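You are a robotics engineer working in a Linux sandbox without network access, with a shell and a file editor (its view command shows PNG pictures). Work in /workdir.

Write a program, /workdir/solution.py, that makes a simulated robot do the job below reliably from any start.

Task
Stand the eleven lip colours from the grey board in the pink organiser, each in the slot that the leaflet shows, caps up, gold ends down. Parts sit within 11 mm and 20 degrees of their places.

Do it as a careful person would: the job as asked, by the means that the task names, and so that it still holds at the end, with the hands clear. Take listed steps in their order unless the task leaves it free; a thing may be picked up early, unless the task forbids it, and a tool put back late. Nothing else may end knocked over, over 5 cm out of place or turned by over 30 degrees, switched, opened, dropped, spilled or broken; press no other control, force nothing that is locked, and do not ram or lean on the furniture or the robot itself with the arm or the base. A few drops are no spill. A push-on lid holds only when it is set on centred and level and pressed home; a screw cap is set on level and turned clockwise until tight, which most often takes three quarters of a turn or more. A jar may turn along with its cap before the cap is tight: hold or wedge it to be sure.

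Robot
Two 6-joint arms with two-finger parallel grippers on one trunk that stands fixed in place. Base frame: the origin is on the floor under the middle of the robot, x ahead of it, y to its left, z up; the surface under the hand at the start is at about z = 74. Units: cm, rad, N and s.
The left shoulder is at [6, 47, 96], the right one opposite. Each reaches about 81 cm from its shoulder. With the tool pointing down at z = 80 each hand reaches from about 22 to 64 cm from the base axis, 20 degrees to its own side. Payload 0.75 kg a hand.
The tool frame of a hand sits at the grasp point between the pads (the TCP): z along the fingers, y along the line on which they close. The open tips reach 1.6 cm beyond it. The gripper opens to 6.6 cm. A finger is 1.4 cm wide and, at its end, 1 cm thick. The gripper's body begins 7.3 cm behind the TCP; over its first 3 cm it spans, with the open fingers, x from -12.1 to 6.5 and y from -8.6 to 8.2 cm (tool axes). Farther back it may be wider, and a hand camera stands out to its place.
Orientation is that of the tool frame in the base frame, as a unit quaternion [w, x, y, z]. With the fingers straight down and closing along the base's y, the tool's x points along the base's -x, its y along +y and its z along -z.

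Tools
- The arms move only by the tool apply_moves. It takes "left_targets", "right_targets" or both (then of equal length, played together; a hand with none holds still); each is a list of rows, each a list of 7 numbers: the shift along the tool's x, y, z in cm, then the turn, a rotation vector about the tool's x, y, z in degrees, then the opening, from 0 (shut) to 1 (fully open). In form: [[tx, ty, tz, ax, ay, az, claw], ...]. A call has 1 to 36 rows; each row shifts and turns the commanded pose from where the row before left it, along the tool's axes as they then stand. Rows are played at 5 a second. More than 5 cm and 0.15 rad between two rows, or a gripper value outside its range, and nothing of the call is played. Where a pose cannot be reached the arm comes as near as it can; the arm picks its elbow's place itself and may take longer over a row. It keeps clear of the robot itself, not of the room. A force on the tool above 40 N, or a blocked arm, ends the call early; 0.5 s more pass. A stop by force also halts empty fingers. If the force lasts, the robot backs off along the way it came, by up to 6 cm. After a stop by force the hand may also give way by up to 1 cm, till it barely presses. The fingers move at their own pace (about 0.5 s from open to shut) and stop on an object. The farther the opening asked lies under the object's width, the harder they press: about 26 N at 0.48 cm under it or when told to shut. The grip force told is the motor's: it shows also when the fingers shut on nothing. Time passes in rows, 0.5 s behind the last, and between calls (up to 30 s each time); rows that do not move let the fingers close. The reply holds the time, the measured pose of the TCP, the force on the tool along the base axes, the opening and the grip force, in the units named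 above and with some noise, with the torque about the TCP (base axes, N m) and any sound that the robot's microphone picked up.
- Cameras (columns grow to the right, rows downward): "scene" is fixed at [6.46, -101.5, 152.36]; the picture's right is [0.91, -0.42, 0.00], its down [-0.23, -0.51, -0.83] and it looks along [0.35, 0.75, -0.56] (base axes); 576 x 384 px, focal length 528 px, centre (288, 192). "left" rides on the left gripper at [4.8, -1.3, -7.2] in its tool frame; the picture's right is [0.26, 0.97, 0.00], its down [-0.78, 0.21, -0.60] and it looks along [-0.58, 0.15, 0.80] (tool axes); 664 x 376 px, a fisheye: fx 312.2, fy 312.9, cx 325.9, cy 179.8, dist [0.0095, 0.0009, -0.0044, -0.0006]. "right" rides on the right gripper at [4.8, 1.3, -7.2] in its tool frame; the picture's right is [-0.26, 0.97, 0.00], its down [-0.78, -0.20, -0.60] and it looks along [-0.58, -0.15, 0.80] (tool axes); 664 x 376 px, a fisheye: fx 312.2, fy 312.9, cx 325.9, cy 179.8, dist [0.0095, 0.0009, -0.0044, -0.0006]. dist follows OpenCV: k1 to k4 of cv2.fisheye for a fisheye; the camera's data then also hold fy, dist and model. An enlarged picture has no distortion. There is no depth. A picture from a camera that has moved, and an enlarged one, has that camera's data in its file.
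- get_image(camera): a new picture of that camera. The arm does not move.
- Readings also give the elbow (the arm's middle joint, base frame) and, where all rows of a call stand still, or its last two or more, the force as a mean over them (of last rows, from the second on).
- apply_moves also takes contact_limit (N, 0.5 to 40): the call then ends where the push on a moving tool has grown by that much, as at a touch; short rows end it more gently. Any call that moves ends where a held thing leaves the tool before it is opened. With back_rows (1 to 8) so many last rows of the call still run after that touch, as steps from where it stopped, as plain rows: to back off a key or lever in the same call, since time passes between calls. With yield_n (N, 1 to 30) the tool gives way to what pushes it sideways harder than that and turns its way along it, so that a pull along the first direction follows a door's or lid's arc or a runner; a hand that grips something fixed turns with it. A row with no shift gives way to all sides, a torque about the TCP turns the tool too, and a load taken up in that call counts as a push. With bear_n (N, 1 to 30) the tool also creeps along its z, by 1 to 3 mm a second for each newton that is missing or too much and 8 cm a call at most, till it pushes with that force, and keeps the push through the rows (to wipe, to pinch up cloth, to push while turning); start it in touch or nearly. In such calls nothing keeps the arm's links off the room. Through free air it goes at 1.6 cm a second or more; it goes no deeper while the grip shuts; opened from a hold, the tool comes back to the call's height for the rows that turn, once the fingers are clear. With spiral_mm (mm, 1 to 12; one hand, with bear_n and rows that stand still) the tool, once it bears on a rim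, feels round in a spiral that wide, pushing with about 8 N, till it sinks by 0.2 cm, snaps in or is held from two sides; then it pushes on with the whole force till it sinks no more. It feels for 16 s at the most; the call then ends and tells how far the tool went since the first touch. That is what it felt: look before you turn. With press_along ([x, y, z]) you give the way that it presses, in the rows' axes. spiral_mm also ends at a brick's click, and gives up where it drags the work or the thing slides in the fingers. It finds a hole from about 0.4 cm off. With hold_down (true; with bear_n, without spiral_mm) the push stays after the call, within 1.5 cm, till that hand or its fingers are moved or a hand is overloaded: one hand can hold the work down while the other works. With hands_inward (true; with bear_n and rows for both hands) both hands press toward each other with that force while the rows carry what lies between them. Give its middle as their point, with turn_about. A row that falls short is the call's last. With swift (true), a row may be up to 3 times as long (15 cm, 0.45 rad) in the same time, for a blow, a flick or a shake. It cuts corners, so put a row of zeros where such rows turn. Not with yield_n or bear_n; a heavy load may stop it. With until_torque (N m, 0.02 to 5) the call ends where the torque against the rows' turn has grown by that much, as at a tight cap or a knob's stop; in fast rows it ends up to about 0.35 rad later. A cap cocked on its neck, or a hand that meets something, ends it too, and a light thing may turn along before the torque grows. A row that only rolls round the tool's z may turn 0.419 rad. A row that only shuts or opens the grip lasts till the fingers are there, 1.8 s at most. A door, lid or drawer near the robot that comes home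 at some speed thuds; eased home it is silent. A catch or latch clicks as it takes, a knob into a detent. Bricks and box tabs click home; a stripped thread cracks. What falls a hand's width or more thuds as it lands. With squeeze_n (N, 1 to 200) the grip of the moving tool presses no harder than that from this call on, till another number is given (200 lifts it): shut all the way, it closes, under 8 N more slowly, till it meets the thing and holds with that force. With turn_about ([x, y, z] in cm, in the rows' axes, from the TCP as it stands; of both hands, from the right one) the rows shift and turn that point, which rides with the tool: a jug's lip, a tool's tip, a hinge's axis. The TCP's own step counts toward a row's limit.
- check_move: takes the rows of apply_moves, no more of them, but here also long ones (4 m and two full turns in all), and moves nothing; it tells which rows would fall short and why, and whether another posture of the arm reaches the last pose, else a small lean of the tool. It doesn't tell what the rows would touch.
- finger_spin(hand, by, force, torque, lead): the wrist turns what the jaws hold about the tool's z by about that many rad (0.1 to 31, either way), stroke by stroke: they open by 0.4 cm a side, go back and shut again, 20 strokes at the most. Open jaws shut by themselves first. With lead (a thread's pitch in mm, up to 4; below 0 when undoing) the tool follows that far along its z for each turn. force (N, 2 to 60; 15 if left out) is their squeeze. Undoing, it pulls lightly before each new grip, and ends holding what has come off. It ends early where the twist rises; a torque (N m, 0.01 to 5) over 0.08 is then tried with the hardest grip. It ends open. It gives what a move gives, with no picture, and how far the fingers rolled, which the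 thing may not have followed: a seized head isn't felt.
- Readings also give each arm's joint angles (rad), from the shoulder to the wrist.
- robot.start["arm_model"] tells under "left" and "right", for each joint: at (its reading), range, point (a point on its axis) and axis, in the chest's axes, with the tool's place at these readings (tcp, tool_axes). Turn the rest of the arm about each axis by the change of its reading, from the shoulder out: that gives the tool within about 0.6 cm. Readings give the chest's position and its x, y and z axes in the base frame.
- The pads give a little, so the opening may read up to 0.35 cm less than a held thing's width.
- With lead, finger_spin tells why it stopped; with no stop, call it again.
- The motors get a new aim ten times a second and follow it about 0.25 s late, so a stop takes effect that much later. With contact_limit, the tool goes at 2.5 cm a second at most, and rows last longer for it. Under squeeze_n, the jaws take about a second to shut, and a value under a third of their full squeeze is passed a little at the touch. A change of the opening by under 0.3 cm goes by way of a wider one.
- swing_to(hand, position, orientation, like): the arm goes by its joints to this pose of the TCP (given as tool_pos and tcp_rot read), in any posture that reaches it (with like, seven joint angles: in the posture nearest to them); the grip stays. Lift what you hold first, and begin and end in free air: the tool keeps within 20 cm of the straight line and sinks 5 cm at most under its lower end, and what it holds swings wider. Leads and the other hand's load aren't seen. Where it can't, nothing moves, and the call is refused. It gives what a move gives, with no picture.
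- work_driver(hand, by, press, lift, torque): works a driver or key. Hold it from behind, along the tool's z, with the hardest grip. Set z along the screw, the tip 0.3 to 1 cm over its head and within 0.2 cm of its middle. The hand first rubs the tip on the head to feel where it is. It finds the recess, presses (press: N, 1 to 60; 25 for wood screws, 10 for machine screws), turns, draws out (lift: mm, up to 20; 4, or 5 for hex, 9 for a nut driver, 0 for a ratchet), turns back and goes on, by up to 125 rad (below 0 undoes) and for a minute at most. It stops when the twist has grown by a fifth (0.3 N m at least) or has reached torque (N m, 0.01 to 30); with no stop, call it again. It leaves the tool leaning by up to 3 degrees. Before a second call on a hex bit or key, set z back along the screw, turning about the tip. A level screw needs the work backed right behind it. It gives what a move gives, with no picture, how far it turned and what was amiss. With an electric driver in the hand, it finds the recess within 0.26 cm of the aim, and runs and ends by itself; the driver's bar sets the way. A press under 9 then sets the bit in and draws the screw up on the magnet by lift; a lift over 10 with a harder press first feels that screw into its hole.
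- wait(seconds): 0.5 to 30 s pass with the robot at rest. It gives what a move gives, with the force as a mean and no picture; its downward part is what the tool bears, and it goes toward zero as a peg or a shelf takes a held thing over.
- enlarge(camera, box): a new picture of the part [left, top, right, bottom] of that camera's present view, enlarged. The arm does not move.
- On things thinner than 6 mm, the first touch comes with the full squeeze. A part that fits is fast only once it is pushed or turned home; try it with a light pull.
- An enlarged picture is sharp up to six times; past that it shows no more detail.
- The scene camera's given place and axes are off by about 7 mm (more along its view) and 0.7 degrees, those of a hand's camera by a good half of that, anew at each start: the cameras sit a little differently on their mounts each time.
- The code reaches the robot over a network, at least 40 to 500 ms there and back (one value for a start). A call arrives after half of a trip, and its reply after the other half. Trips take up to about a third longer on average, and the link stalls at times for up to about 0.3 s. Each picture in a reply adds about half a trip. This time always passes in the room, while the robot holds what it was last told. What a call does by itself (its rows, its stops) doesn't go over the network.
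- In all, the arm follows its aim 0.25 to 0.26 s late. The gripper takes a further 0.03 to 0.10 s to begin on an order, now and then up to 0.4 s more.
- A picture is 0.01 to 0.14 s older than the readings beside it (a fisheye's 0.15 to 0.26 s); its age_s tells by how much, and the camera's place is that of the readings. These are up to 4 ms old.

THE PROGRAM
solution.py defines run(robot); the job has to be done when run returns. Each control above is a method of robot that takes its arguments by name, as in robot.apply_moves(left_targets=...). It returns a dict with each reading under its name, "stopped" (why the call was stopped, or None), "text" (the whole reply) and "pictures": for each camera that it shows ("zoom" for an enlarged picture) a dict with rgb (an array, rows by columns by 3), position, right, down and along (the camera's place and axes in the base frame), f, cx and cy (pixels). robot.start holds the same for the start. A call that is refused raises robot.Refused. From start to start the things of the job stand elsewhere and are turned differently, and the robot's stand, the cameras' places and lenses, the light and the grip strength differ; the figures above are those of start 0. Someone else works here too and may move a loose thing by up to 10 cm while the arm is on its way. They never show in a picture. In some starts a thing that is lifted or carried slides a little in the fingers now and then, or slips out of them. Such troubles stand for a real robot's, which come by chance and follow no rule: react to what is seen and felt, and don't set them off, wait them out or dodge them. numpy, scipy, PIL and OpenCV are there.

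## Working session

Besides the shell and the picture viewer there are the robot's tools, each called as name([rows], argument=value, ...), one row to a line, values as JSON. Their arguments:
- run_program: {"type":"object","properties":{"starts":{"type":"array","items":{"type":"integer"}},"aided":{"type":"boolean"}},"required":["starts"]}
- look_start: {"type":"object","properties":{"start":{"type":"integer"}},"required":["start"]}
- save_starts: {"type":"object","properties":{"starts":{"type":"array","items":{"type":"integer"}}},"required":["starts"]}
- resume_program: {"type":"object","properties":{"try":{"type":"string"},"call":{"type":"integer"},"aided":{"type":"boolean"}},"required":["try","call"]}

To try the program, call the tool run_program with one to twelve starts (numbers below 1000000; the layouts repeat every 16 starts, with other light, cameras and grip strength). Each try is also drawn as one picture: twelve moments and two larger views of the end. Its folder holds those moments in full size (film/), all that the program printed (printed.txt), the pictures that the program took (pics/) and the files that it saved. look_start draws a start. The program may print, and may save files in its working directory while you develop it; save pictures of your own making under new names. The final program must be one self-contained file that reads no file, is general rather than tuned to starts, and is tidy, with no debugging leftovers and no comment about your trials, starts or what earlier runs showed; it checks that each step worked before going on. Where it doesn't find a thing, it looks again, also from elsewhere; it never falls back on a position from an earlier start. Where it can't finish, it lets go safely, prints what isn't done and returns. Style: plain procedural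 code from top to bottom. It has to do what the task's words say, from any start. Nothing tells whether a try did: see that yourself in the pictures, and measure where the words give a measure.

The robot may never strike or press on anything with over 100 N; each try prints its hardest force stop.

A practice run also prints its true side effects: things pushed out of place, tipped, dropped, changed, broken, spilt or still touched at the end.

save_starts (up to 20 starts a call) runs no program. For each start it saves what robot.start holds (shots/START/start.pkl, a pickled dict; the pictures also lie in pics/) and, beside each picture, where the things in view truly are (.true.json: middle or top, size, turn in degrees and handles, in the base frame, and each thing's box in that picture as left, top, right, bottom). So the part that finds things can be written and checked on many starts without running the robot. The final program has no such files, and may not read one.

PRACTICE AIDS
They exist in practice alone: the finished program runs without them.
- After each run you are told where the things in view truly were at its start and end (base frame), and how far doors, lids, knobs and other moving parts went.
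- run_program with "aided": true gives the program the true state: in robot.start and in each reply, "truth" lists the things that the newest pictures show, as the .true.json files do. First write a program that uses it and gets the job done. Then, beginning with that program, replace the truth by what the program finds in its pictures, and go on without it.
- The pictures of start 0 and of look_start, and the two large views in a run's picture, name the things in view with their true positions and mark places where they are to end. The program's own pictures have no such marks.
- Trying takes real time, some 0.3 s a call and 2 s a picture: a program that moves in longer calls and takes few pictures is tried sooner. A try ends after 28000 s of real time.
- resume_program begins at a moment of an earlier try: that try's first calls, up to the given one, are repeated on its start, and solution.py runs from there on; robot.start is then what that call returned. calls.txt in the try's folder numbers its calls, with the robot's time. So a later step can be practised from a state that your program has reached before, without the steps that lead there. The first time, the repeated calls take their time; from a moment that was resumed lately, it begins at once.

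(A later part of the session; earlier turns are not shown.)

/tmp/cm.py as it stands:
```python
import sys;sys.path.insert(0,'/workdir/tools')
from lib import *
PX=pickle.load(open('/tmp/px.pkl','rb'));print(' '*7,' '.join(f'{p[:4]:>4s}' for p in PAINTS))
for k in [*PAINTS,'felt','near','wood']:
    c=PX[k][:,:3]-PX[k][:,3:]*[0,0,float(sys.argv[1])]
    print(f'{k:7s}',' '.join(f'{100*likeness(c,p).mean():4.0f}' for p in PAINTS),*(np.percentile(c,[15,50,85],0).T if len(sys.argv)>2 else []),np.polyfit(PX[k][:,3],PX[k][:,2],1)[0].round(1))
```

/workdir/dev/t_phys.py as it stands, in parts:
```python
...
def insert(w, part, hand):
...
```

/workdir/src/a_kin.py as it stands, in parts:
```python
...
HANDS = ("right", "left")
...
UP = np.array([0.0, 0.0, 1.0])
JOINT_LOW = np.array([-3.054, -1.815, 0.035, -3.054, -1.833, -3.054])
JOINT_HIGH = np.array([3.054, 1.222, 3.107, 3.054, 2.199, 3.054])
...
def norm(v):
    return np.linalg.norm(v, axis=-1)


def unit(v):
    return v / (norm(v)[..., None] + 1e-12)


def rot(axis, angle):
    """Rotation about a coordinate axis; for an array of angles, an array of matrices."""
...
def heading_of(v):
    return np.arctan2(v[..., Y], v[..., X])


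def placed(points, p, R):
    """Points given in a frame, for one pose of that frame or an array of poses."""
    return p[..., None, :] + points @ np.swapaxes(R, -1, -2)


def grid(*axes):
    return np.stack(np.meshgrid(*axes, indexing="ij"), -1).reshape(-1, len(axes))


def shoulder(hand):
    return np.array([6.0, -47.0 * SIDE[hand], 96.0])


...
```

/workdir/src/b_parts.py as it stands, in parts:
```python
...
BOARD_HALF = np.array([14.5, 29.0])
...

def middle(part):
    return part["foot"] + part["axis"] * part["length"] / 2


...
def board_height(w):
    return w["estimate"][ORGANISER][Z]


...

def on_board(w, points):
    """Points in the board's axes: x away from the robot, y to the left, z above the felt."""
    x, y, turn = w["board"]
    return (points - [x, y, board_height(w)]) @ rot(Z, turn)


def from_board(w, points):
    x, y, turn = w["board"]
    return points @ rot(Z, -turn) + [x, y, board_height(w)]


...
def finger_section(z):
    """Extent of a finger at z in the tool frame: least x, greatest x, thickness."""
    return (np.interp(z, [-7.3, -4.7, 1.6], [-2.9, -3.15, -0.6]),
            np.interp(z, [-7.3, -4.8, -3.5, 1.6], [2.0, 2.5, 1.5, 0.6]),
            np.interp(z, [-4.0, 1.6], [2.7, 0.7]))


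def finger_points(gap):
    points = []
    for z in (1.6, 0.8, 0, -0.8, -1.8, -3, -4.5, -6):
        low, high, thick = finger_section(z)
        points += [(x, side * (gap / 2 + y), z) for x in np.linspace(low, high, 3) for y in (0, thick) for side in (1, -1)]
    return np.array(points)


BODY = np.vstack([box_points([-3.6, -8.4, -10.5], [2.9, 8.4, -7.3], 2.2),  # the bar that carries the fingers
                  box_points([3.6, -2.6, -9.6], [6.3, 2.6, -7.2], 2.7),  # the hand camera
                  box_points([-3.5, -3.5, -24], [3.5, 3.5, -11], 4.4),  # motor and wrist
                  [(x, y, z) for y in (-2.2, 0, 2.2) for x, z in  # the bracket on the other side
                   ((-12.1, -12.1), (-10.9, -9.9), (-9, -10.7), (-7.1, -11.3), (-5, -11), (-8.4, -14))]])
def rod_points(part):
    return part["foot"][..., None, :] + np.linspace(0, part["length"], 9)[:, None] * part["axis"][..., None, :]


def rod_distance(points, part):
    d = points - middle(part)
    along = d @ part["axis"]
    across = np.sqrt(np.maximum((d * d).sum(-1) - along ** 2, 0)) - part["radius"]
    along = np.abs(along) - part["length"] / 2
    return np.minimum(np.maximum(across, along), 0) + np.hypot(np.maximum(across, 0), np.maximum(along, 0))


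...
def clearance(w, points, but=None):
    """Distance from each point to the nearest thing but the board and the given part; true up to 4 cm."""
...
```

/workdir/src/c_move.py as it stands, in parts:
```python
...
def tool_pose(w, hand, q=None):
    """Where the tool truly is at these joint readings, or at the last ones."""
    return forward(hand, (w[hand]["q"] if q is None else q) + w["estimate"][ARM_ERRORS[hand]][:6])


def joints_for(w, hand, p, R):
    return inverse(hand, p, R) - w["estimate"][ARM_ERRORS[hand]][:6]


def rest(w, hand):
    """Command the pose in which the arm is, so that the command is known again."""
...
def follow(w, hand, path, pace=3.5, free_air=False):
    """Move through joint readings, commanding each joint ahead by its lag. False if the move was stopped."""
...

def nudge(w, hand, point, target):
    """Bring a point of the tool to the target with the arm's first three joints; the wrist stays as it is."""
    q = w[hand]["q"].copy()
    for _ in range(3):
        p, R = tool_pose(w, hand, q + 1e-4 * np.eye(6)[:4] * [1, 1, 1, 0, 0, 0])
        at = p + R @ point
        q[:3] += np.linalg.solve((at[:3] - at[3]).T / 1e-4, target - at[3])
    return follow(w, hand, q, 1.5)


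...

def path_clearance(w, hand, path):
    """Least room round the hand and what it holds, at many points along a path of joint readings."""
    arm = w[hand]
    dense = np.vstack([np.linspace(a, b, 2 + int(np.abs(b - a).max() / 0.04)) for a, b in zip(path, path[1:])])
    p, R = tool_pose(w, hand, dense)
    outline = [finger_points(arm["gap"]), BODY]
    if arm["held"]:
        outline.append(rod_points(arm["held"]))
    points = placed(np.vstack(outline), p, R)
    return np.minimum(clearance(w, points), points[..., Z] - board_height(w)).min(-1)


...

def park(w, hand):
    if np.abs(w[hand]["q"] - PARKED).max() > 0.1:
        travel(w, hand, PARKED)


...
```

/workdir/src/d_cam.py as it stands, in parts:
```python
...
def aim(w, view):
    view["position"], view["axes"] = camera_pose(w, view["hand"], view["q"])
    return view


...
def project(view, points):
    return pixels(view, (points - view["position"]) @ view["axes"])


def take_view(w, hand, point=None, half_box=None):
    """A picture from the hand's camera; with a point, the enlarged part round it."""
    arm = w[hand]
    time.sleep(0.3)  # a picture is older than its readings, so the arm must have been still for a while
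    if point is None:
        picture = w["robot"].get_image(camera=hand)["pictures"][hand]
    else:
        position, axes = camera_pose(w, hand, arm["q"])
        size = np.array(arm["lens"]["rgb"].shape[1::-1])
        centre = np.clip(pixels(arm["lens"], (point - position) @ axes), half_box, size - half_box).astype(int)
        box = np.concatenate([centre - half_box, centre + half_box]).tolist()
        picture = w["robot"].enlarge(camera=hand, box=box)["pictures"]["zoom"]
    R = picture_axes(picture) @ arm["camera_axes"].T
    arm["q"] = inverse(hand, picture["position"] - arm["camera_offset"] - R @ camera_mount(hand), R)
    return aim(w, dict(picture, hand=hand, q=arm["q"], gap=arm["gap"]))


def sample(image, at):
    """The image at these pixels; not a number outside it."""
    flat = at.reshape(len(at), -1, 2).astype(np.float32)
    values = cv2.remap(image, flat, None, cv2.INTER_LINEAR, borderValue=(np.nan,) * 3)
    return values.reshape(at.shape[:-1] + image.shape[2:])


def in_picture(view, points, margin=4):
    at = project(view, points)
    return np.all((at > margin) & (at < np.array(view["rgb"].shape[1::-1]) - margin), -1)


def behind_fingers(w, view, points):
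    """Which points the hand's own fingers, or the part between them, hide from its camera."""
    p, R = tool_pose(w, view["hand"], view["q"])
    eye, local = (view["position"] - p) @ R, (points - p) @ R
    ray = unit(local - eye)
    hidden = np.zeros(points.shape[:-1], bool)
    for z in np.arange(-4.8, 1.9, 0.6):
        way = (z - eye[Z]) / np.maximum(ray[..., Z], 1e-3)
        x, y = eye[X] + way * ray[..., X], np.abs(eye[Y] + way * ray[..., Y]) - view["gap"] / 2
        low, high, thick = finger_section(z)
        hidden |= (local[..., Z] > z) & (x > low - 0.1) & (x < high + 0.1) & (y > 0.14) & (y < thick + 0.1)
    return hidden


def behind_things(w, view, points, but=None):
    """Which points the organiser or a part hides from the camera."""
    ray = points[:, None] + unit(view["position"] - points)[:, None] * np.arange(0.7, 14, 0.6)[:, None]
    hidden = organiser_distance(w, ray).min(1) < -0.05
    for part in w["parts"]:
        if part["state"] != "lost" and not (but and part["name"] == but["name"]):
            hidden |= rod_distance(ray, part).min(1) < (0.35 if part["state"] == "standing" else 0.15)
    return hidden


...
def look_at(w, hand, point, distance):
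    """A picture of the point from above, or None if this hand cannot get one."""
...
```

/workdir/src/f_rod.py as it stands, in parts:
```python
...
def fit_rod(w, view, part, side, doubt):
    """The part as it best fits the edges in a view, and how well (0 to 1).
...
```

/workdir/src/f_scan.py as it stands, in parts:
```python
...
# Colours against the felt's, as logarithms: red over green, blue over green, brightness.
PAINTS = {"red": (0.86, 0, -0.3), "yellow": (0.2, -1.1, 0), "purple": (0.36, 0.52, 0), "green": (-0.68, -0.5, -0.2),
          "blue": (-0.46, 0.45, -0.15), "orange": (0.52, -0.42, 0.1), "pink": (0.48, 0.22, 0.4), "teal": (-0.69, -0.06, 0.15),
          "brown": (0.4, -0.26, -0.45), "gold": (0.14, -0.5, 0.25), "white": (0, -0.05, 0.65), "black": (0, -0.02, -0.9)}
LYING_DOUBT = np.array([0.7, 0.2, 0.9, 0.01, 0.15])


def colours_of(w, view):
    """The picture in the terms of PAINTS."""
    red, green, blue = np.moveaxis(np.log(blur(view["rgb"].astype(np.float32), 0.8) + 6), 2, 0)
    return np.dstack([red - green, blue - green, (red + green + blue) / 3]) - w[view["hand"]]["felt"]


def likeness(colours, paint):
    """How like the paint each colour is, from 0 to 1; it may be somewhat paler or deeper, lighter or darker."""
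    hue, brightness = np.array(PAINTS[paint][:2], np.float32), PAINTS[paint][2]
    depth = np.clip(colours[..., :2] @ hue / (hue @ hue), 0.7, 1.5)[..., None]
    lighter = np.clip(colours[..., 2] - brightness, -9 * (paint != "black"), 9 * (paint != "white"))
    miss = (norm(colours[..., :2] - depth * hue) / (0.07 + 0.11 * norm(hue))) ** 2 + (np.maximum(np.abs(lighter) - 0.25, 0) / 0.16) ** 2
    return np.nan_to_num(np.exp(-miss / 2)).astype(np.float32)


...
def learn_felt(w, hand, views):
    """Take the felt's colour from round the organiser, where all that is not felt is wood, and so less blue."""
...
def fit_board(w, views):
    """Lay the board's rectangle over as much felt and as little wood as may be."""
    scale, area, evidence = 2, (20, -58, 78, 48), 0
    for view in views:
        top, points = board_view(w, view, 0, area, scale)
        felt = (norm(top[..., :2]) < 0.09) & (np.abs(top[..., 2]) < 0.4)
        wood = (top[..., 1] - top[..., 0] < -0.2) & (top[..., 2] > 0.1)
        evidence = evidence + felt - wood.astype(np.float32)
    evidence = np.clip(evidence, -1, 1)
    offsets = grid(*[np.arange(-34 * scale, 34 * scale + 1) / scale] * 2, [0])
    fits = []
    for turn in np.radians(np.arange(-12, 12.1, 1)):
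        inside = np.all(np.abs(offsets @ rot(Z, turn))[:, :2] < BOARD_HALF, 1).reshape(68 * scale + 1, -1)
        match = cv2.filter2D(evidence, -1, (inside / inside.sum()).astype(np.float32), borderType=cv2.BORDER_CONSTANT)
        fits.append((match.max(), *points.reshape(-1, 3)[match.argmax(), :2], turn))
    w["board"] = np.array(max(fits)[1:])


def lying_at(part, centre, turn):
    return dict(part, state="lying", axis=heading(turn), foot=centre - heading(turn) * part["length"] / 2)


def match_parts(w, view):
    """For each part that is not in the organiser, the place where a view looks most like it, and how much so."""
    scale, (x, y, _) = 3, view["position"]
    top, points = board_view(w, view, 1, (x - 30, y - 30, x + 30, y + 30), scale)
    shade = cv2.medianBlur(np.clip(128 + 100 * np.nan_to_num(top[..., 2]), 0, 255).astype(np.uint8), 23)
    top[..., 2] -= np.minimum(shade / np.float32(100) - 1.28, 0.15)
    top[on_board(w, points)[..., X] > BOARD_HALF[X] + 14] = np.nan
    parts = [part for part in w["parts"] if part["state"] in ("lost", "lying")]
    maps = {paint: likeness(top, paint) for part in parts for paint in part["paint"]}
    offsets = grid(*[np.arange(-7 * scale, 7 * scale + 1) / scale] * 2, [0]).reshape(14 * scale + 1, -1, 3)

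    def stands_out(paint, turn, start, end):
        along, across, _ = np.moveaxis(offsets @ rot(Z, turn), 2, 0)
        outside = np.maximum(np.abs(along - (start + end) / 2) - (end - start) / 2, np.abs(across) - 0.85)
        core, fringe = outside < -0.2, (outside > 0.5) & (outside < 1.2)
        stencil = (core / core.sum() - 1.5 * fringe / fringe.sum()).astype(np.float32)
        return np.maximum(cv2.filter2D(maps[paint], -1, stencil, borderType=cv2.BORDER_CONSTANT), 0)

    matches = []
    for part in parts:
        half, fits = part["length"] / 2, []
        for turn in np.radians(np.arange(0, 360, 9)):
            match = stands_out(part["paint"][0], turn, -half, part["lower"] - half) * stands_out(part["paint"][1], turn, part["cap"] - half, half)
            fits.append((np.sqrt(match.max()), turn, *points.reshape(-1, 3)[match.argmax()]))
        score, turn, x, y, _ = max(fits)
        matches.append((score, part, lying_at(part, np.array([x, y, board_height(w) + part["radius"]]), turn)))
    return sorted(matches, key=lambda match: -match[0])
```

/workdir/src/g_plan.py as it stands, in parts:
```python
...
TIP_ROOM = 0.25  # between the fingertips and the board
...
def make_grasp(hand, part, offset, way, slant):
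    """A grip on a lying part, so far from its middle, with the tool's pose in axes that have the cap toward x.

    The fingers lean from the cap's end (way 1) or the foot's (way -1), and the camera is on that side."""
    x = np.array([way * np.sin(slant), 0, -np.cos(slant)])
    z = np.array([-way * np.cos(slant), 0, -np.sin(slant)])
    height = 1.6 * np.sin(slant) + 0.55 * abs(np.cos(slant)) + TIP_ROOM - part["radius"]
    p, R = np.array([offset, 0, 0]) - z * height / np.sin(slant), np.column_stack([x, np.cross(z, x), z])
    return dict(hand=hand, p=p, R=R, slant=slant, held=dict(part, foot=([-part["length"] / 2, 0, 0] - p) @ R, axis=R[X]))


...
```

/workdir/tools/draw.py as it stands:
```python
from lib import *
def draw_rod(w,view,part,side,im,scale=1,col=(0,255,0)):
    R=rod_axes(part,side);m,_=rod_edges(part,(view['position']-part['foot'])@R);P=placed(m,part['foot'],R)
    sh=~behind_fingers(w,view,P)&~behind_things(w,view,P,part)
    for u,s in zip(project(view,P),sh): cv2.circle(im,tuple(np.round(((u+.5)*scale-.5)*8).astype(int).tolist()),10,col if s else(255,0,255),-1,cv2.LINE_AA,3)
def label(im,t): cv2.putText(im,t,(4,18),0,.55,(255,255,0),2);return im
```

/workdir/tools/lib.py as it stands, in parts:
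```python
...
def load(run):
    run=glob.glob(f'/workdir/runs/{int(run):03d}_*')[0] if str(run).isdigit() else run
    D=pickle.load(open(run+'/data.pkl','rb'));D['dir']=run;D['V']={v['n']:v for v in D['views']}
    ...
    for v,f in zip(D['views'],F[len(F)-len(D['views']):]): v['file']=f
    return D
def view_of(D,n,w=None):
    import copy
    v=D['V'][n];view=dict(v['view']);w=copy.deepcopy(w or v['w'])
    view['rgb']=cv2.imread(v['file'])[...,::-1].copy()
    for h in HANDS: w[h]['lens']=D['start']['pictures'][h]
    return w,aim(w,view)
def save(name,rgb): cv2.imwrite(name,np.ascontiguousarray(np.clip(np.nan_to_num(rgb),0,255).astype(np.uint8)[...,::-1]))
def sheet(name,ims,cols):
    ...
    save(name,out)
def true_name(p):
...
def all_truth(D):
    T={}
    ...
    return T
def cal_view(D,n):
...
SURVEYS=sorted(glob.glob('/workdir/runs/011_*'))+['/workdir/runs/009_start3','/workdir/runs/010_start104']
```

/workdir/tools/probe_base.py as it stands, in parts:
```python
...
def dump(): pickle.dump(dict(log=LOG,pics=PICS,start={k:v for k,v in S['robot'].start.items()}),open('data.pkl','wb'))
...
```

```bash
cd /workdir; python - <<'E'
s=open('src/f_scan.py').read()
a=s.index('PAINTS = {');b=s.index('LYING_DOUBT')
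s=s[:a]+'''PAINTS = {"red": (0.9, 0, -0.2), "yellow": (0.22, -1.12, 0), "purple": (0.42, 0.57, -0.05), "green": (-0.6, -0.47, -0.2),
          "blue": (-0.39, 0.44, -0.1), "orange": (0.55, -0.5, 0.1), "pink": (0.5, 0.2, 0.38), "teal": (-0.66, -0.06, 0.17),
          "brown": (0.39, -0.24, -0.4), "gold": (0.17, -0.5, 0.25), "white": (0.02, -0.06, 0.62), "black": (0.03, -0.02, -0.7)}
'''+s[b:]
a=s.index('    depth = np.clip(colours');b=s.index('    return np.nan_to_num(np.exp')
s=s[:a]+'''    depth = np.clip(colours[..., :2] @ hue / (hue @ hue), 0.75, 1.35)[..., None]
    lighter = np.clip(colours[..., 2] - brightness, -9 * (paint != "black"), 9 * (paint != "white"))
    miss = (norm(colours[..., :2] - depth * hue) / (0.06 + 0.07 * norm(hue))) ** 2 + (np.maximum(np.abs(lighter) - 0.25, 0) / 0.13) ** 2
'''+s[b:]
s=s.replace("top[..., 2] -= np.minimum(shade / np.float32(100) - 1.28, 0.15)","top[..., 2] -= 0.8 * np.minimum(shade / np.float32(100) - 1.28, 0.15)")
s=s.replace("inside = np.all(np.abs(offsets @ rot(Z, turn))[:, :2] < BOARD_HALF, 1).reshape(68 * scale + 1, -1)","inside = np.clip((BOARD_HALF - np.abs(offsets @ rot(Z, turn))[:, :2]).min(1) + 0.5, 0, 1).reshape(68 * scale + 1, -1)")
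s=s.replace("core, fringe = outside < -0.2, (outside > 0.5) & (outside < 1.2)","core, fringe = np.clip(-3 * outside, 0, 1), np.clip(1.5 - 3 * np.abs(outside - 0.8), 0, 1)").replace("1.5 * fringe / fringe.sum()","1.2 * fringe / fringe.sum()")
open('src/f_scan.py','w').write(s)
E
python /tmp/cm.py 0.8; python /tmp/s.py | grep -v '^   '
```

```text
         red yell purp gree blue oran pink teal brow gold whit blac
red       63    0    0    0    0    0    2    0    0    0    0    0 0.7
yellow     0   89    0    0    0    0    0    0    0    7    0    0 0.8
purple     0    0   61    0    0    0    3    0    0    0    0    1 0.7
green      0    0    0   80    0    0    0    0    0    0    0    1 0.7
blue       0    0    0    0   78    0    0    0    0    0    0    1 0.6
orange     0    0    0    0    0   61    0    0    3    1    2    1 0.7
pink       2    0    1    0    0    0   85    0    0    0    0    0 0.8
teal       0    0    0    0    0    0    0   65    0    0    0    1 0.6
brown      1    0    0    0    0    9    0    0   74    1    1    1 0.5
gold       0    5    0    0    0    5    0    0    2   75    2    1 0.4
white      0    0    0    0    0    0    0    0    0    0   93    1 0.8
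black      0    0    0    0    0    0    0    0    0    0    3   68 0.4
felt       0    0    0    0    0    0    0    0    0    1    3    6 1.2
near       0    0    0    0    0    0    0    0    0    0    1   17 1.0
wood       0    0    0    0    0    1    0    0    2   19    9    1 1.5
100 [0.02 0.05 4.79] [0.03 0.05 4.85] board err [ 0.08 -0.13] 0.0 0.7s
101 [0.01 0.08 4.55] [-0.01  0.04  4.65] board err [-0.01  0.13] 0.0 0.4s
102 [0.03 0.01 4.71] [0.01 0.03 4.85] board err [-0.02 -0.29] 0.0 0.5s
103 [-0.    0.02  4.89] [-0.03  0.06  4.79] board err [-0.27  0.09] 1.0 0.4s
109 [-0.03  0.06  4.95] [-0.03  0.06  5.16] board err [-0.07 -0.08] 0.0 0.5s
rt3 [-0.03  0.06  4.88] [-0.05  0.08  5.02] board err [-0.11 -0.06] 1.0 0.5s
104 [0.01 0.06 4.61] [-0.01  0.05  4.72] board err [-0.16 -0.05] 0.0 0.5s
red gloss       23 of 23 [0.32 0.7  0.76] [(0.2, '104', 14, 40, 90), (0.27, '109', 37, 5, 83)]
yellow gloss    7 of 9 [0.77 0.81 0.93] [(0.2, '104', 53, 8, 167), (0.21, 'rt3', 9, 32, 173)]
purple gloss    32 of 32 [0.64 0.72 0.78] [(0.22, '109', 9, 4, 171), (0.25, '104', 24, 4, 160)]
green gloss     20 of 22 [0.78 0.81 0.86] [(0.33, 'rt3', 34, 8, 176), (0.39, 'rt3', 48, 8, 176)]
blue tint       13 of 20 [0.37 0.75 0.79] [(0.41, 'rt3', 25, 5, 145), (0.52, '102', 27, 3, 169)]
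orange tint     11 of 14 [0.29 0.54 0.61] [(0.3, 'rt3', 25, 41, 154), (0.54, '101', 60, 3, 161)]
pink tint       28 of 29 [0.38 0.71 0.8 ] [(0.42, '104', 49, 0, 68), (0.63, '100', 25, 0, 23)]
teal tint       32 of 33 [0.47 0.57 0.66] [(0.23, '102', 14, 2, 22), (0.31, '101', 23, 3, 58)]
black lipstick  20 of 22 [0.4  0.42 0.48] [(0.62, '102', 9, 41, 82), (0.63, '102', 32, 14, 143)]
white lipstick  17 of 19 [0.72 0.84 0.9 ] [(0.45, '101', 32, 52, 170), (0.47, '102', 19, 46, 0)]
brown lipstick  23 of 24 [0.26 0.74 0.82] [(0.22, '109', 27, 40, 46), (0.24, '100', 20, 15, 126)]
```

```bash
cd /workdir; cat > /tmp/s2.py <<'E'
import sys;sys.path.insert(0,'/workdir/tools')
from draw import *
ims=[];allr=[]
for d in SURVEYS:
    D=load(d);T=all_truth(D);b=T['grey felt board'];o=T['pink stepped organiser']
    ns=[v['n'] for v in D['views'] if not v['zoom'] and v['n']<=(56 if '009' in d else 999)]
    w=cal_view(D,ns[0])[0];views=[view_of(D,n,w)[1] for n in ns];off=np.r_[w['estimate'][24:26]-o['centre'][:2],0]
    for h in HANDS: learn_felt(w,h,[v for v in views if v['hand']==h][:7])
    fit_board(w,views)
    for v in views[1::2]:
        for s,p,g in match_parts(w,v):
            if true_name(p) not in T or s<.3: continue
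            t=T[true_name(p)];tp=lying_at(p,np.array(t['centre'])+off,np.radians(t['yaw']+90))
            f,q=fit_rod(w,v,g,np.cross(UP,g['axis']),LYING_DOUBT*[.7,.5,.7,1,2])
            e=middle(f)-middle(tp);a=np.degrees(np.arccos(np.clip(f['axis']@tp['axis'],-1,1)));ok=norm(e)<1.2 and a<8
            allr.append((d[-3:],v['n'],p['name'],s,q,ok,norm(e),a,unit(v['position']-middle(f))[Z]))
            if not ok and s>.4 or ok and q<.4:
                im=cv2.resize(v['rgb'],None,fx=2,fy=2);draw_rod(w,v,f,np.cross(UP,f['axis']),im,2);c=np.clip(project(v,middle(f))*2,100,[1228,652]).astype(int)
                ims.append(label(im[c[1]-100:c[1]+100,c[0]-100:c[0]+100].copy(),f"{p['name'][:8]} {s:.2f} {q:.2f} {'ok' if ok else ''}"))
pickle.dump(allr,open('/tmp/allr.pkl','wb'));sheet('/tmp/m.png',ims[:32],8)
for nm in [p['name'] for p in w['parts']]:
    r=[x for x in allr if x[2]==nm];g=np.array([[x[3],x[4],x[6],x[7]] for x in r if x[5]]);bad=[(round(float(x[3]),2),round(float(x[4]),2)) for x in r if not x[5]]
    print(f'{nm:15s}',len(g),'q',np.percentile(g[:,1],[0,20,50]),'err',np.percentile(g[:,2],[50,90]),np.percentile(g[:,3],[50,90]),sorted(bad,key=lambda x:-x[0]*x[1])[:4])
E
time python /tmp/s2.py
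```

```text
red gloss       25 q [0.5  0.55 0.59] err [0.2  0.33] [0.69 1.66] [(0.34, 0.16)]
yellow gloss    14 q [0.38 0.51 0.57] err [0.18 0.39] [0.56 1.93] []
purple gloss    29 q [0.31 0.4  0.49] err [0.16 0.33] [0.44 1.83] []
green gloss     32 q [0.35 0.44 0.56] err [0.15 0.24] [0.74 2.64] []
blue tint       17 q [0.44 0.52 0.61] err [0.18 0.29] [0.68 3.43] [(0.32, 0.2)]
orange tint     20 q [0.48 0.52 0.6 ] err [0.22 0.39] [0.78 3.48] [(0.63, 0.36), (0.32, 0.1)]
pink tint       36 q [0.48 0.57 0.63] err [0.16 0.35] [0.86 2.13] [(0.5, 0.38), (0.34, -0.01)]
teal tint       34 q [0.42 0.53 0.61] err [0.21 0.28] [0.73 2.03] [(0.45, 0.27), (0.4, 0.21), (0.37, 0.22), (0.31, 0.0)]
black lipstick  18 q [0.47 0.55 0.63] err [0.24 0.53] [0.77 3.47] [(0.47, 0.63), (0.53, 0.5), (0.39, 0.61), (0.41, 0.57)]
white lipstick  17 q [0.43 0.52 0.59] err [0.27 0.44] [0.55 2.75] [(0.51, 0.47), (0.42, 0.55), (0.39, 0.52), (0.4, 0.5)]
brown lipstick  22 q [0.46 0.55 0.63] err [0.21 0.31] [0.61 1.81] []
real	3m59.539s
user	3m53.006s
sys	0m7.066s
```

View /tmp/m.png

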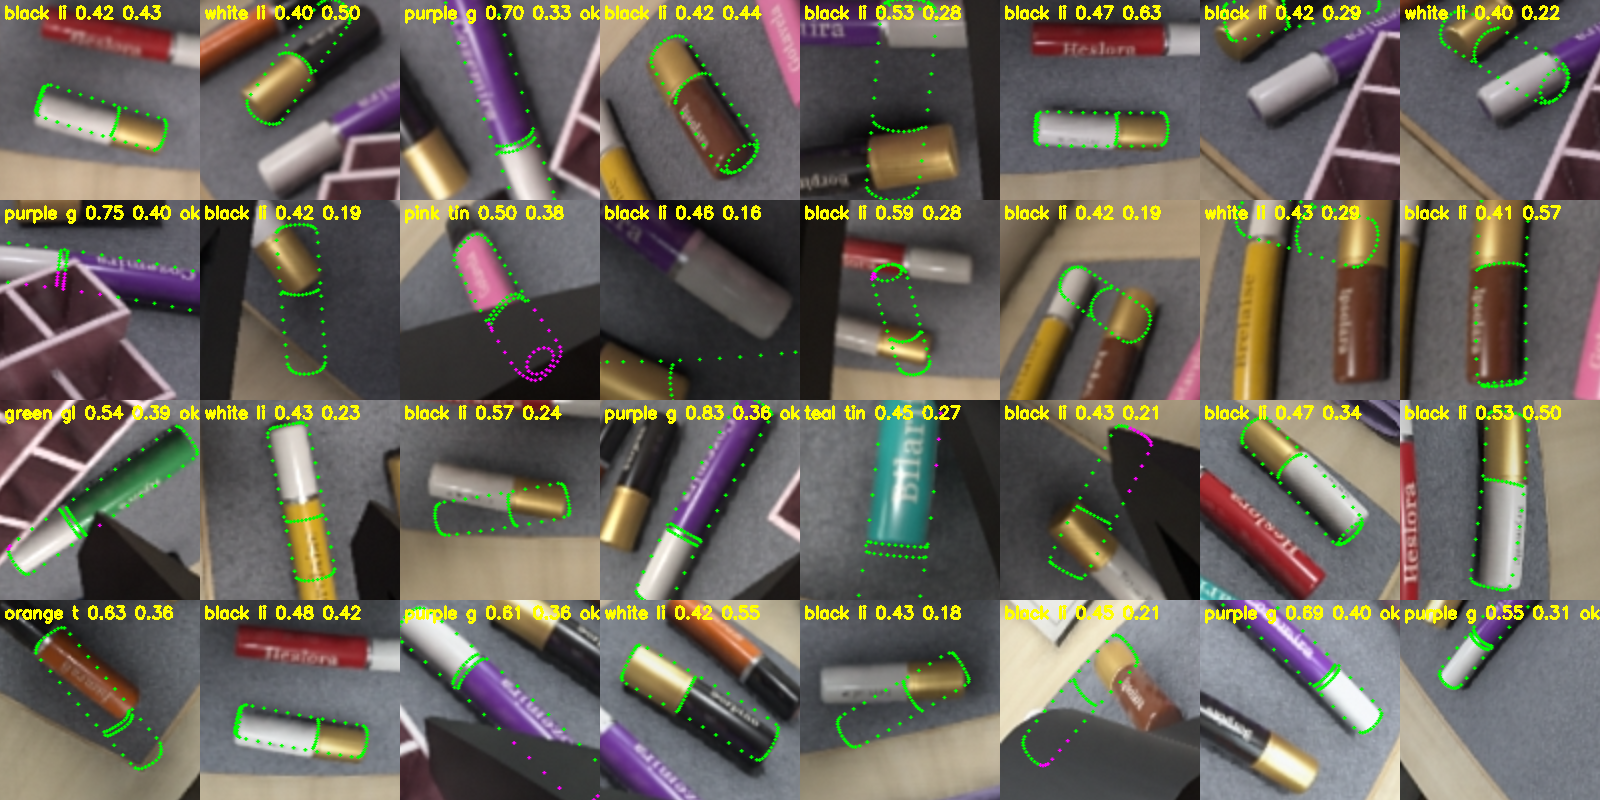

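```bash
cd /workdir; python - <<'E'
s=open('src/f_scan.py').read()
s=s.replace('''    """For each part that is not in the organiser, the place where a view looks most like it, and how much so."""''','''    """For each lost part, how much the likeliest place in a view looks like it, and the part lying there."""''')
s=s.replace('''    parts = [part for part in w["parts"] if part["state"] in ("lost", "lying")]
''','''    for part in parts_that_are(w, "lying"):
        top[rod_distance(points, part) < 0.3] = np.nan
    parts = parts_that_are(w, "lost")
''')
s+='''

def paint_match(w, view, part):
    """How well the colours along a lying part are its own, from 0 to 1; None if the view does not show enough of it."""
    toward = unit(view["position"] - middle(part))
    side = unit(np.cross(part["axis"], toward))
    if toward[Z] < 0.5 or abs(toward @ part["axis"]) > 0.8:
        return None
    colours = colours_of(w, view)
    around = (rod_points(part)[:, None] + np.outer([-3, -2.2, 2.2, 3], side)).reshape(-1, 1, 3)
    shade = np.median(np.nan_to_num(sample(colours, project(view, around))[..., 2]))
    match = 1
    for paint, (start, end) in zip(part["paint"], ((0, part["lower"]), (part["cap"], part["length"]))):
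        along, across = grid(np.linspace(start + 0.4, end - 0.4, 10), np.linspace(-0.55, 0.55, 5)).T
        points = part["foot"] + np.outer(along, part["axis"]) + np.outer(across, side) + 0.75 * np.cross(side, part["axis"])
        shown = in_picture(view, points) & ~behind_fingers(w, view, points) & ~behind_things(w, view, points, part)
        if shown.mean() < 0.8:
            return None
        match *= likeness(sample(colours, project(view, points[shown, None])) - [0, 0, 0.8 * min(shade, 0.15)], paint).mean()
    return np.sqrt(match)


def scan(w, view):
    """Note which lying parts a view no longer shows where they were, and which lost ones it shows. Gives doubtful places."""
    for part in parts_that_are(w, "lying"):
        match = paint_match(w, view, part)
        if match is not None and match < 0.12:
            part["state"] = "lost"
    doubtful = []
    for score, part, guess in match_parts(w, view) if parts_that_are(w, "lost") else []:
        if score > 0.25 and all(rod_distance(rod_points(guess), other).min() > 0 for other in parts_that_are(w, "lying")):
            fit, quality = fit_rod(w, view, guess, np.cross(UP, guess["axis"]), np.array([0.5, 0.1, 0.7, 0.01, 0.3]))
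            if quality > 0.3 and (paint_match(w, view, fit) or 0) > 0.42:
                part.update(lying_at(part, middle(fit), heading_of(fit["axis"])))
            elif score > 0.33:
                doubtful.append((part, middle(guess)))
    return doubtful


def look_from_either_hand(w, point, distance):
    for hand in HANDS if point[Y] < w["board"][1] else HANDS[::-1]:
        view = look_at(w, hand, point, distance)
        if view:
            return view


def find_parts(w, wanted):
    """Look from place after place, the likeliest first, till these parts are found. False if one stays lost."""
    spots = list(from_board(w, np.vstack([grid([-7, 7], [-20, 0, 20], [1]), grid([-15, 0, 15], [-30, -10, 10, 30], [1])])))
    hints = [(part, middle(part)) for part in wanted if part["foot"] is not None]
    visited = []
    while any(part["state"] == "lost" for part in wanted) and spots:
        hints = [(part, at) for part, at in hints if part["state"] == "lost" and all(norm((at - old)[:2]) > 3 for old in visited)]
        if hints:
            point = np.r_[hints.pop(0)[1][:2], board_height(w) + 1]
        else:
            point = spots.pop(int(np.argmin(norm(np.array(spots) - visited[0]))) if visited and len(spots) <= 12 else 0)
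        visited.append(point)
        view = look_from_either_hand(w, point, 25)
        if view:
            hints += scan(w, view)
    return all(part["state"] != "lost" for part in wanted)
'''
s=s.replace('LYING_DOUBT = np.array([0.7, 0.2, 0.9, 0.01, 0.15])\n','')
open('src/f_scan.py','w').write(s)
s=open('src/b_parts.py').read()
s=s.replace('''def middle(part):''','''def parts_that_are(w, state):
    return [part for part in w["parts"] if part["state"] == state]


def middle(part):''')
open('src/b_parts.py','w').write(s)
s=open('src/d_cam.py').read()
s=s.replace('''    for part in w["parts"]:
        if part["state"] != "lost" and not (but and part["name"] == but["name"]):
            hidden |= rod_distance(ray, part).min(1) < (0.35 if part["state"] == "standing" else 0.15)
    return hidden''','''    parts = parts_that_are(w, "lying") + parts_that_are(w, "standing")
    if view["held"]:
        parts.append(carried(view["held"], *tool_pose(w, view["hand"], view["q"])))
    for part in parts:
        if not (but and part["name"] == but["name"]):
            hidden |= rod_distance(ray, part).min(1) < (0.35 if part["state"] == "standing" else 0.1)
    return hidden''').replace('gap=arm["gap"]))','gap=arm["gap"], held=arm["held"]))').replace("Which points the hand's own fingers, or the part between them, hide","Which points the hand's own fingers hide")
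open('src/d_cam.py','w').write(s)
s=open('src/b_parts.py').read()
s=s.replace('''def on_board(''','''def carried(held, p, R):
    """A part given in the tool's frame, where it is at this tool pose."""
    return dict(held, state="held", foot=p + R @ held["foot"], axis=R @ held["axis"])


def on_board(''')
open('src/b_parts.py','w').write(s)
s=open('tools/lib.py').read()
s=s.replace("    return w,aim(w,view)","    view.setdefault('held',v['w'][view['hand']]['held'])\n    return w,aim(w,view)")
open('tools/lib.py','w').write(s)
E
cat > /tmp/s3.py <<'E'
import sys;sys.path.insert(0,'/workdir/tools')
from draw import *
import lib
pm=lib.paint_match;log=[]
def f(w,v,p):
    o=pm(w,v,p)
    if o is not None: log.append((p['name'],o,middle(p),p['axis']))
    return o
lib.paint_match=f;good={};bad=[]
for d in SURVEYS:
    D=load(d);T=all_truth(D);b=T['grey felt board'];o=T['pink stepped organiser']
    ns=[v['n'] for v in D['views'] if not v['zoom'] and v['n']<=(56 if '009' in d else 999)]
    w=cal_view(D,ns[0])[0];views=[view_of(D,n,w)[1] for n in ns];off=np.r_[w['estimate'][24:26]-o['centre'][:2],0]
    for h in HANDS: learn_felt(w,h,[v for v in views if v['hand']==h][:7])
    fit_board(w,views);t0=time.process_time();log.clear();cnt=[]
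    for v in sorted(views,key=lambda v:v['axes'][2,2]): lib.scan(w,v);cnt.append(len(parts_that_are(w,'lost')))
    tp={p['name']:lying_at(p,np.array(T[true_name(p)]['centre'])+off,np.radians(T[true_name(p)]['yaw']+90)) for p in w['parts']}
    print(d[-3:],cnt,f'{time.process_time()-t0:.0f}s',np.array([norm(middle(p)-middle(tp[p['name']])) if p['state']=='lying' else -1 for p in w['parts']]).round(1))
    for nm,s,c,a in log:
        if norm(c-middle(tp[nm]))<1 and a@tp[nm]['axis']>.9: good.setdefault(nm,[]).append(s)
        else: bad.append((round(float(s),2),nm))
for k,v in good.items(): print(k,len(v),np.percentile(v,[0,10,50]))
print(sorted(bad)[-6:])
E
time python /tmp/s3.py
```

```text
100 [5, 0, 0, 0, 0, 0, 0, 0, 0, 0, 0, 0, 0, 0, 0, 0, 0, 0, 0, 0, 0, 1, 1] 10s [ 0.3  0.2  0.1 -1.   0.2  0.2  0.1  0.2  0.2  0.3  0.1]
101 [8, 8, 8, 6, 5, 3, 1, 0, 0, 0, 0, 0, 0, 0, 1, 1, 1, 1, 1, 1, 1, 1, 1, 1, 1] 20s [ 0.3  0.1  0.2  0.2  0.2  0.1  0.2  0.2  0.2 -1.   0.1]
102 [8, 7, 6, 2, 2, 2, 2, 1, 1, 1, 0, 0, 0, 0, 0, 0, 0, 0, 1, 1, 1, 1] 18s [ 0.1 -1.   0.1  0.2  0.2  0.1  0.2  0.1  0.1  0.4  0.1]
103 [9, 5, 3, 3, 2, 2, 2, 2, 2, 1, 1, 1, 1, 1, 1, 1, 1, 1, 1, 1, 1, 1] 17s [ 0.2 -1.   0.2  0.2  0.2  0.2  0.2  0.2  0.2  0.2  0.2]
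109 [8, 6, 3, 2, 1, 1, 1, 1, 1, 1, 0, 0, 0, 0, 1, 1, 1, 0, 0, 0, 0, 0] 15s [0.2 0.1 0.  0.  0.2 0.3 0.1 0.1 0.3 0.1 0. ]
rt3 [7, 3, 2, 2, 2, 1, 1, 1, 1, 0, 0, 1, 1, 1, 1, 1, 1, 1, 1, 1, 1, 1] 16s [ 0.3  0.3  0.3  0.2  0.2 -1.   0.3  0.2  0.4  0.2  0.3]
104 [7, 6, 5, 4, 4, 3, 2, 1, 1, 1, 1, 1, 1, 1, 1, 1, 1, 1, 1, 1, 1, 1] 17s [ 0.1  0.2  0.1  0.2  0.1  0.2  0.2  0.1  0.1 -1.   0.1]
white lipstick 33 [0.   0.66 0.82]
pink tint 54 [0.4  0.61 0.78]
green gloss 53 [0.   0.65 0.76]
blue tint 36 [0.16 0.62 0.73]
red gloss 54 [0.46 0.55 0.67]
teal tint 62 [0.35 0.53 0.65]
yellow gloss 22 [0.   0.65 0.85]
brown lipstick 47 [0.49 0.67 0.81]
purple gloss 58 [0.44 0.56 0.71]
orange tint 37 [0.   0.5  0.62]
black lipstick 48 [0.22 0.41 0.58]
[(0.28, 'white lipstick')]
real	2m3.874s
user	1m57.733s
sys	0m3.695s
```

```bash
cd /workdir; cat > /tmp/s4.py <<'E'
import sys;sys.path.insert(0,'/workdir/tools')
from draw import *
ims=[]
for d in SURVEYS:
    D=load(d);T=all_truth(D);b=T['grey felt board'];o=T['pink stepped organiser']
    ns=[v['n'] for v in D['views'] if not v['zoom'] and v['n']<=(56 if '009' in d else 999)]
    w=cal_view(D,ns[0])[0];views=[view_of(D,n,w)[1] for n in ns];off=np.r_[w['estimate'][24:26]-o['centre'][:2],0]
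    for h in HANDS: learn_felt(w,h,[v for v in views if v['hand']==h][:7])
    for p in w['parts']: p.update(lying_at(p,np.array(T[true_name(p)]['centre'])+off,np.radians(T[true_name(p)]['yaw']+90)))
    for v in views:
        for p in w['parts']:
            m=paint_match(w,v,p)
            if m is not None and m<.25:
                im=v['rgb'].copy();draw_rod(w,v,p,np.cross(UP,p['axis']),im);ims.append(label(cv2.resize(im,None,fx=.6,fy=.6,interpolation=cv2.INTER_AREA),f"{p['name']} {m:.2f} {unit(middle(p)-v['position'])@v['axes'][:,2]:.2f}"))
print(len(ims));sheet('/tmp/m.png',ims[:12],4)
E
python /tmp/s4.py
```

```text
6
```

View /tmp/m.png

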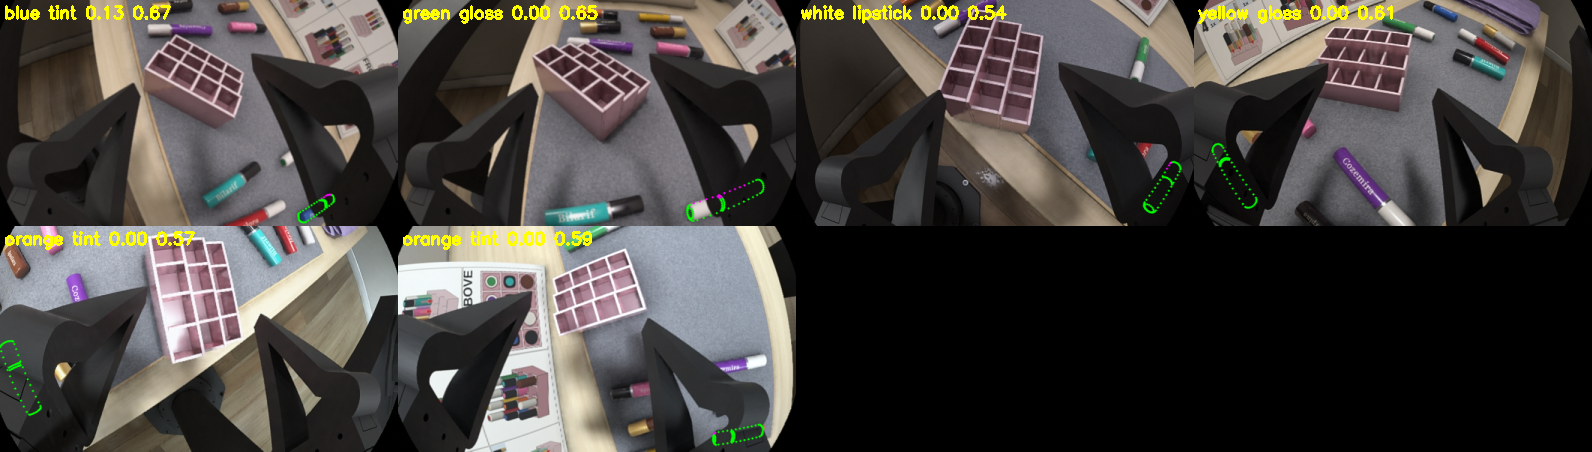

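```bash
cd /workdir; python - <<'E'
s=open('src/d_cam.py').read()
a=s.index('def behind_fingers');b=s.index('def behind_things')
s=s[:a]+'''def behind_fingers(w, view, points):
    """Which points the hand's own fingers hide from its camera."""
    p, R = tool_pose(w, view["hand"], view["q"])
    eye, local = (view["position"] - p) @ R, (points - p) @ R
    ray = unit(local - eye)
    hidden = ray[..., Z] < 0.2
    for z in np.r_[np.arange(-7.4, -4.6, 0.25), np.arange(-4.4, 1.9, 0.6)]:
        way = (z - eye[Z]) / np.maximum(ray[..., Z], 1e-3)
        x, y = eye[X] + way * ray[..., X], np.abs(eye[Y] + way * ray[..., Y]) - view["gap"] / 2
        low, high, thick = finger_section(z)
        hidden |= (way > 0) & (local[..., Z] > z) & (x > low - 0.1) & (x < high + 0.15) & (y > 0.14) & (y < (thick + 0.1 if z > -4.5 else 6))
    return hidden


'''+s[b:]
open('src/d_cam.py','w').write(s)

s=open('src/c_move.py').read()
a=s.index('def path_clearance');b=s.index('def park(')
s=s[:a]+'''def room_round(w, hand, q):
    """Least room round the hand and what it holds, at each of these joint readings."""
    arm = w[hand]
    p, R = tool_pose(w, hand, q)
    points = placed(np.vstack([finger_points(arm["gap"]), BODY]), p, R)
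    room = np.minimum(clearance(w, points), points[..., Z] - board_height(w)).min(-1)
    if arm["held"]:
        points = placed(rod_points(arm["held"]), p, R)
        room = np.minimum(room, np.minimum(clearance(w, points), points[..., Z] - board_height(w)).min(-1) - arm["held"]["radius"])
    return room


def travel(w, hand, goal):
    """Go to joint readings by a way that keeps clear of things: direct, or up and over. False if it did not get there."""
    ends = np.array([w[hand]["q"], goal])
    p, R = tool_pose(w, hand, ends)
    inward = unit((shoulder(hand) - p) * [1, 1, 0])
    best = None
    for rise, arch, draw_in in ((0, 0, 0), (4, 0, 0), (4, 5, 0), (8, 4, 0), (8, 4, 3), (12, 6, 0), (12, 6, 6), (16, 8, 10)):
        raised = joints_for(w, hand, p + rise * UP + draw_in * inward, R)
        between = raised.mean(0)
        between[1] -= arch / 50
        path = np.array([ends[0], raised[0], between, raised[1], ends[1]] if rise else ends)
        if rise and (np.any(raised[:, 2] < 0.45) or np.any(raised[:, 4] < 0.2) or np.abs(raised - ends).max() > 1.2
                     or np.any((raised < JOINT_LOW + 0.05) | (raised > JOINT_HIGH - 0.05))):
            continue
        dense = np.vstack([np.linspace(a, b, 2 + int(np.abs(b - a).max() / 0.04)) for a, b in zip(path, path[1:])])
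        room = room_round(w, hand, dense)
        gone = np.r_[0, np.cumsum(norm(np.diff(dense, axis=0) * [50, 50, 40, 12, 20, 8]))]
        spare = (room - np.minimum(3.0, np.minimum(room[0] + 0.12 * gone, room[-1] + 0.12 * (gone[-1] - gone)) - 0.3)).min()
        if not best or spare > best[0]:
            best = (spare, path)
        if spare >= 0:
            break
    return follow(w, hand, best[1][1:], free_air=True)


'''+s[b:]
s=s.replace('''def nudge(w, hand, point, target):
    """Bring a point of the tool to the target with the arm's first three joints; the wrist stays as it is."""''','''def nudge(w, hand, point, target):
    """Bring a point of the tool to the target with the arm's first three joints. Gives how far off it comes to rest."""''').replace('''    return follow(w, hand, q, 1.5)
''','''    follow(w, hand, q, 1.0)
    p, R = tool_pose(w, hand)
    return p + R @ point - target
''')
open('src/c_move.py','w').write(s)
s=open('src/g_plan.py').read()
s=s.replace("height = 1.6 * np.sin(slant) + 0.55 * abs(np.cos(slant)) + TIP_ROOM","height = 1.62 * np.sin(slant) + 0.7 * abs(np.cos(slant)) + TIP_ROOM")
open('src/g_plan.py','w').write(s)
s=open('src/b_parts.py').read()
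s=s.replace("[2.0, 2.5, 1.5, 0.6]","[2.0, 2.5, 1.5, 0.7]")
open('src/b_parts.py','w').write(s)
E
python /tmp/s4.py
```

```text
0Traceback (most recent call last):
  File "/tmp/s4.py", line 15, in <module>
    print(len(ims));sheet('/tmp/m.png',ims[:12],4)
                    ~~~~~^^^^^^^^^^^^^^^^^^^^^^^^^
  File "/workdir/tools/lib.py", line 19, in sheet
    h=max(i.shape[0] for i in ims);wd=max(i.shape[1] for i in ims)
ValueError: max() iterable argument is empty
```

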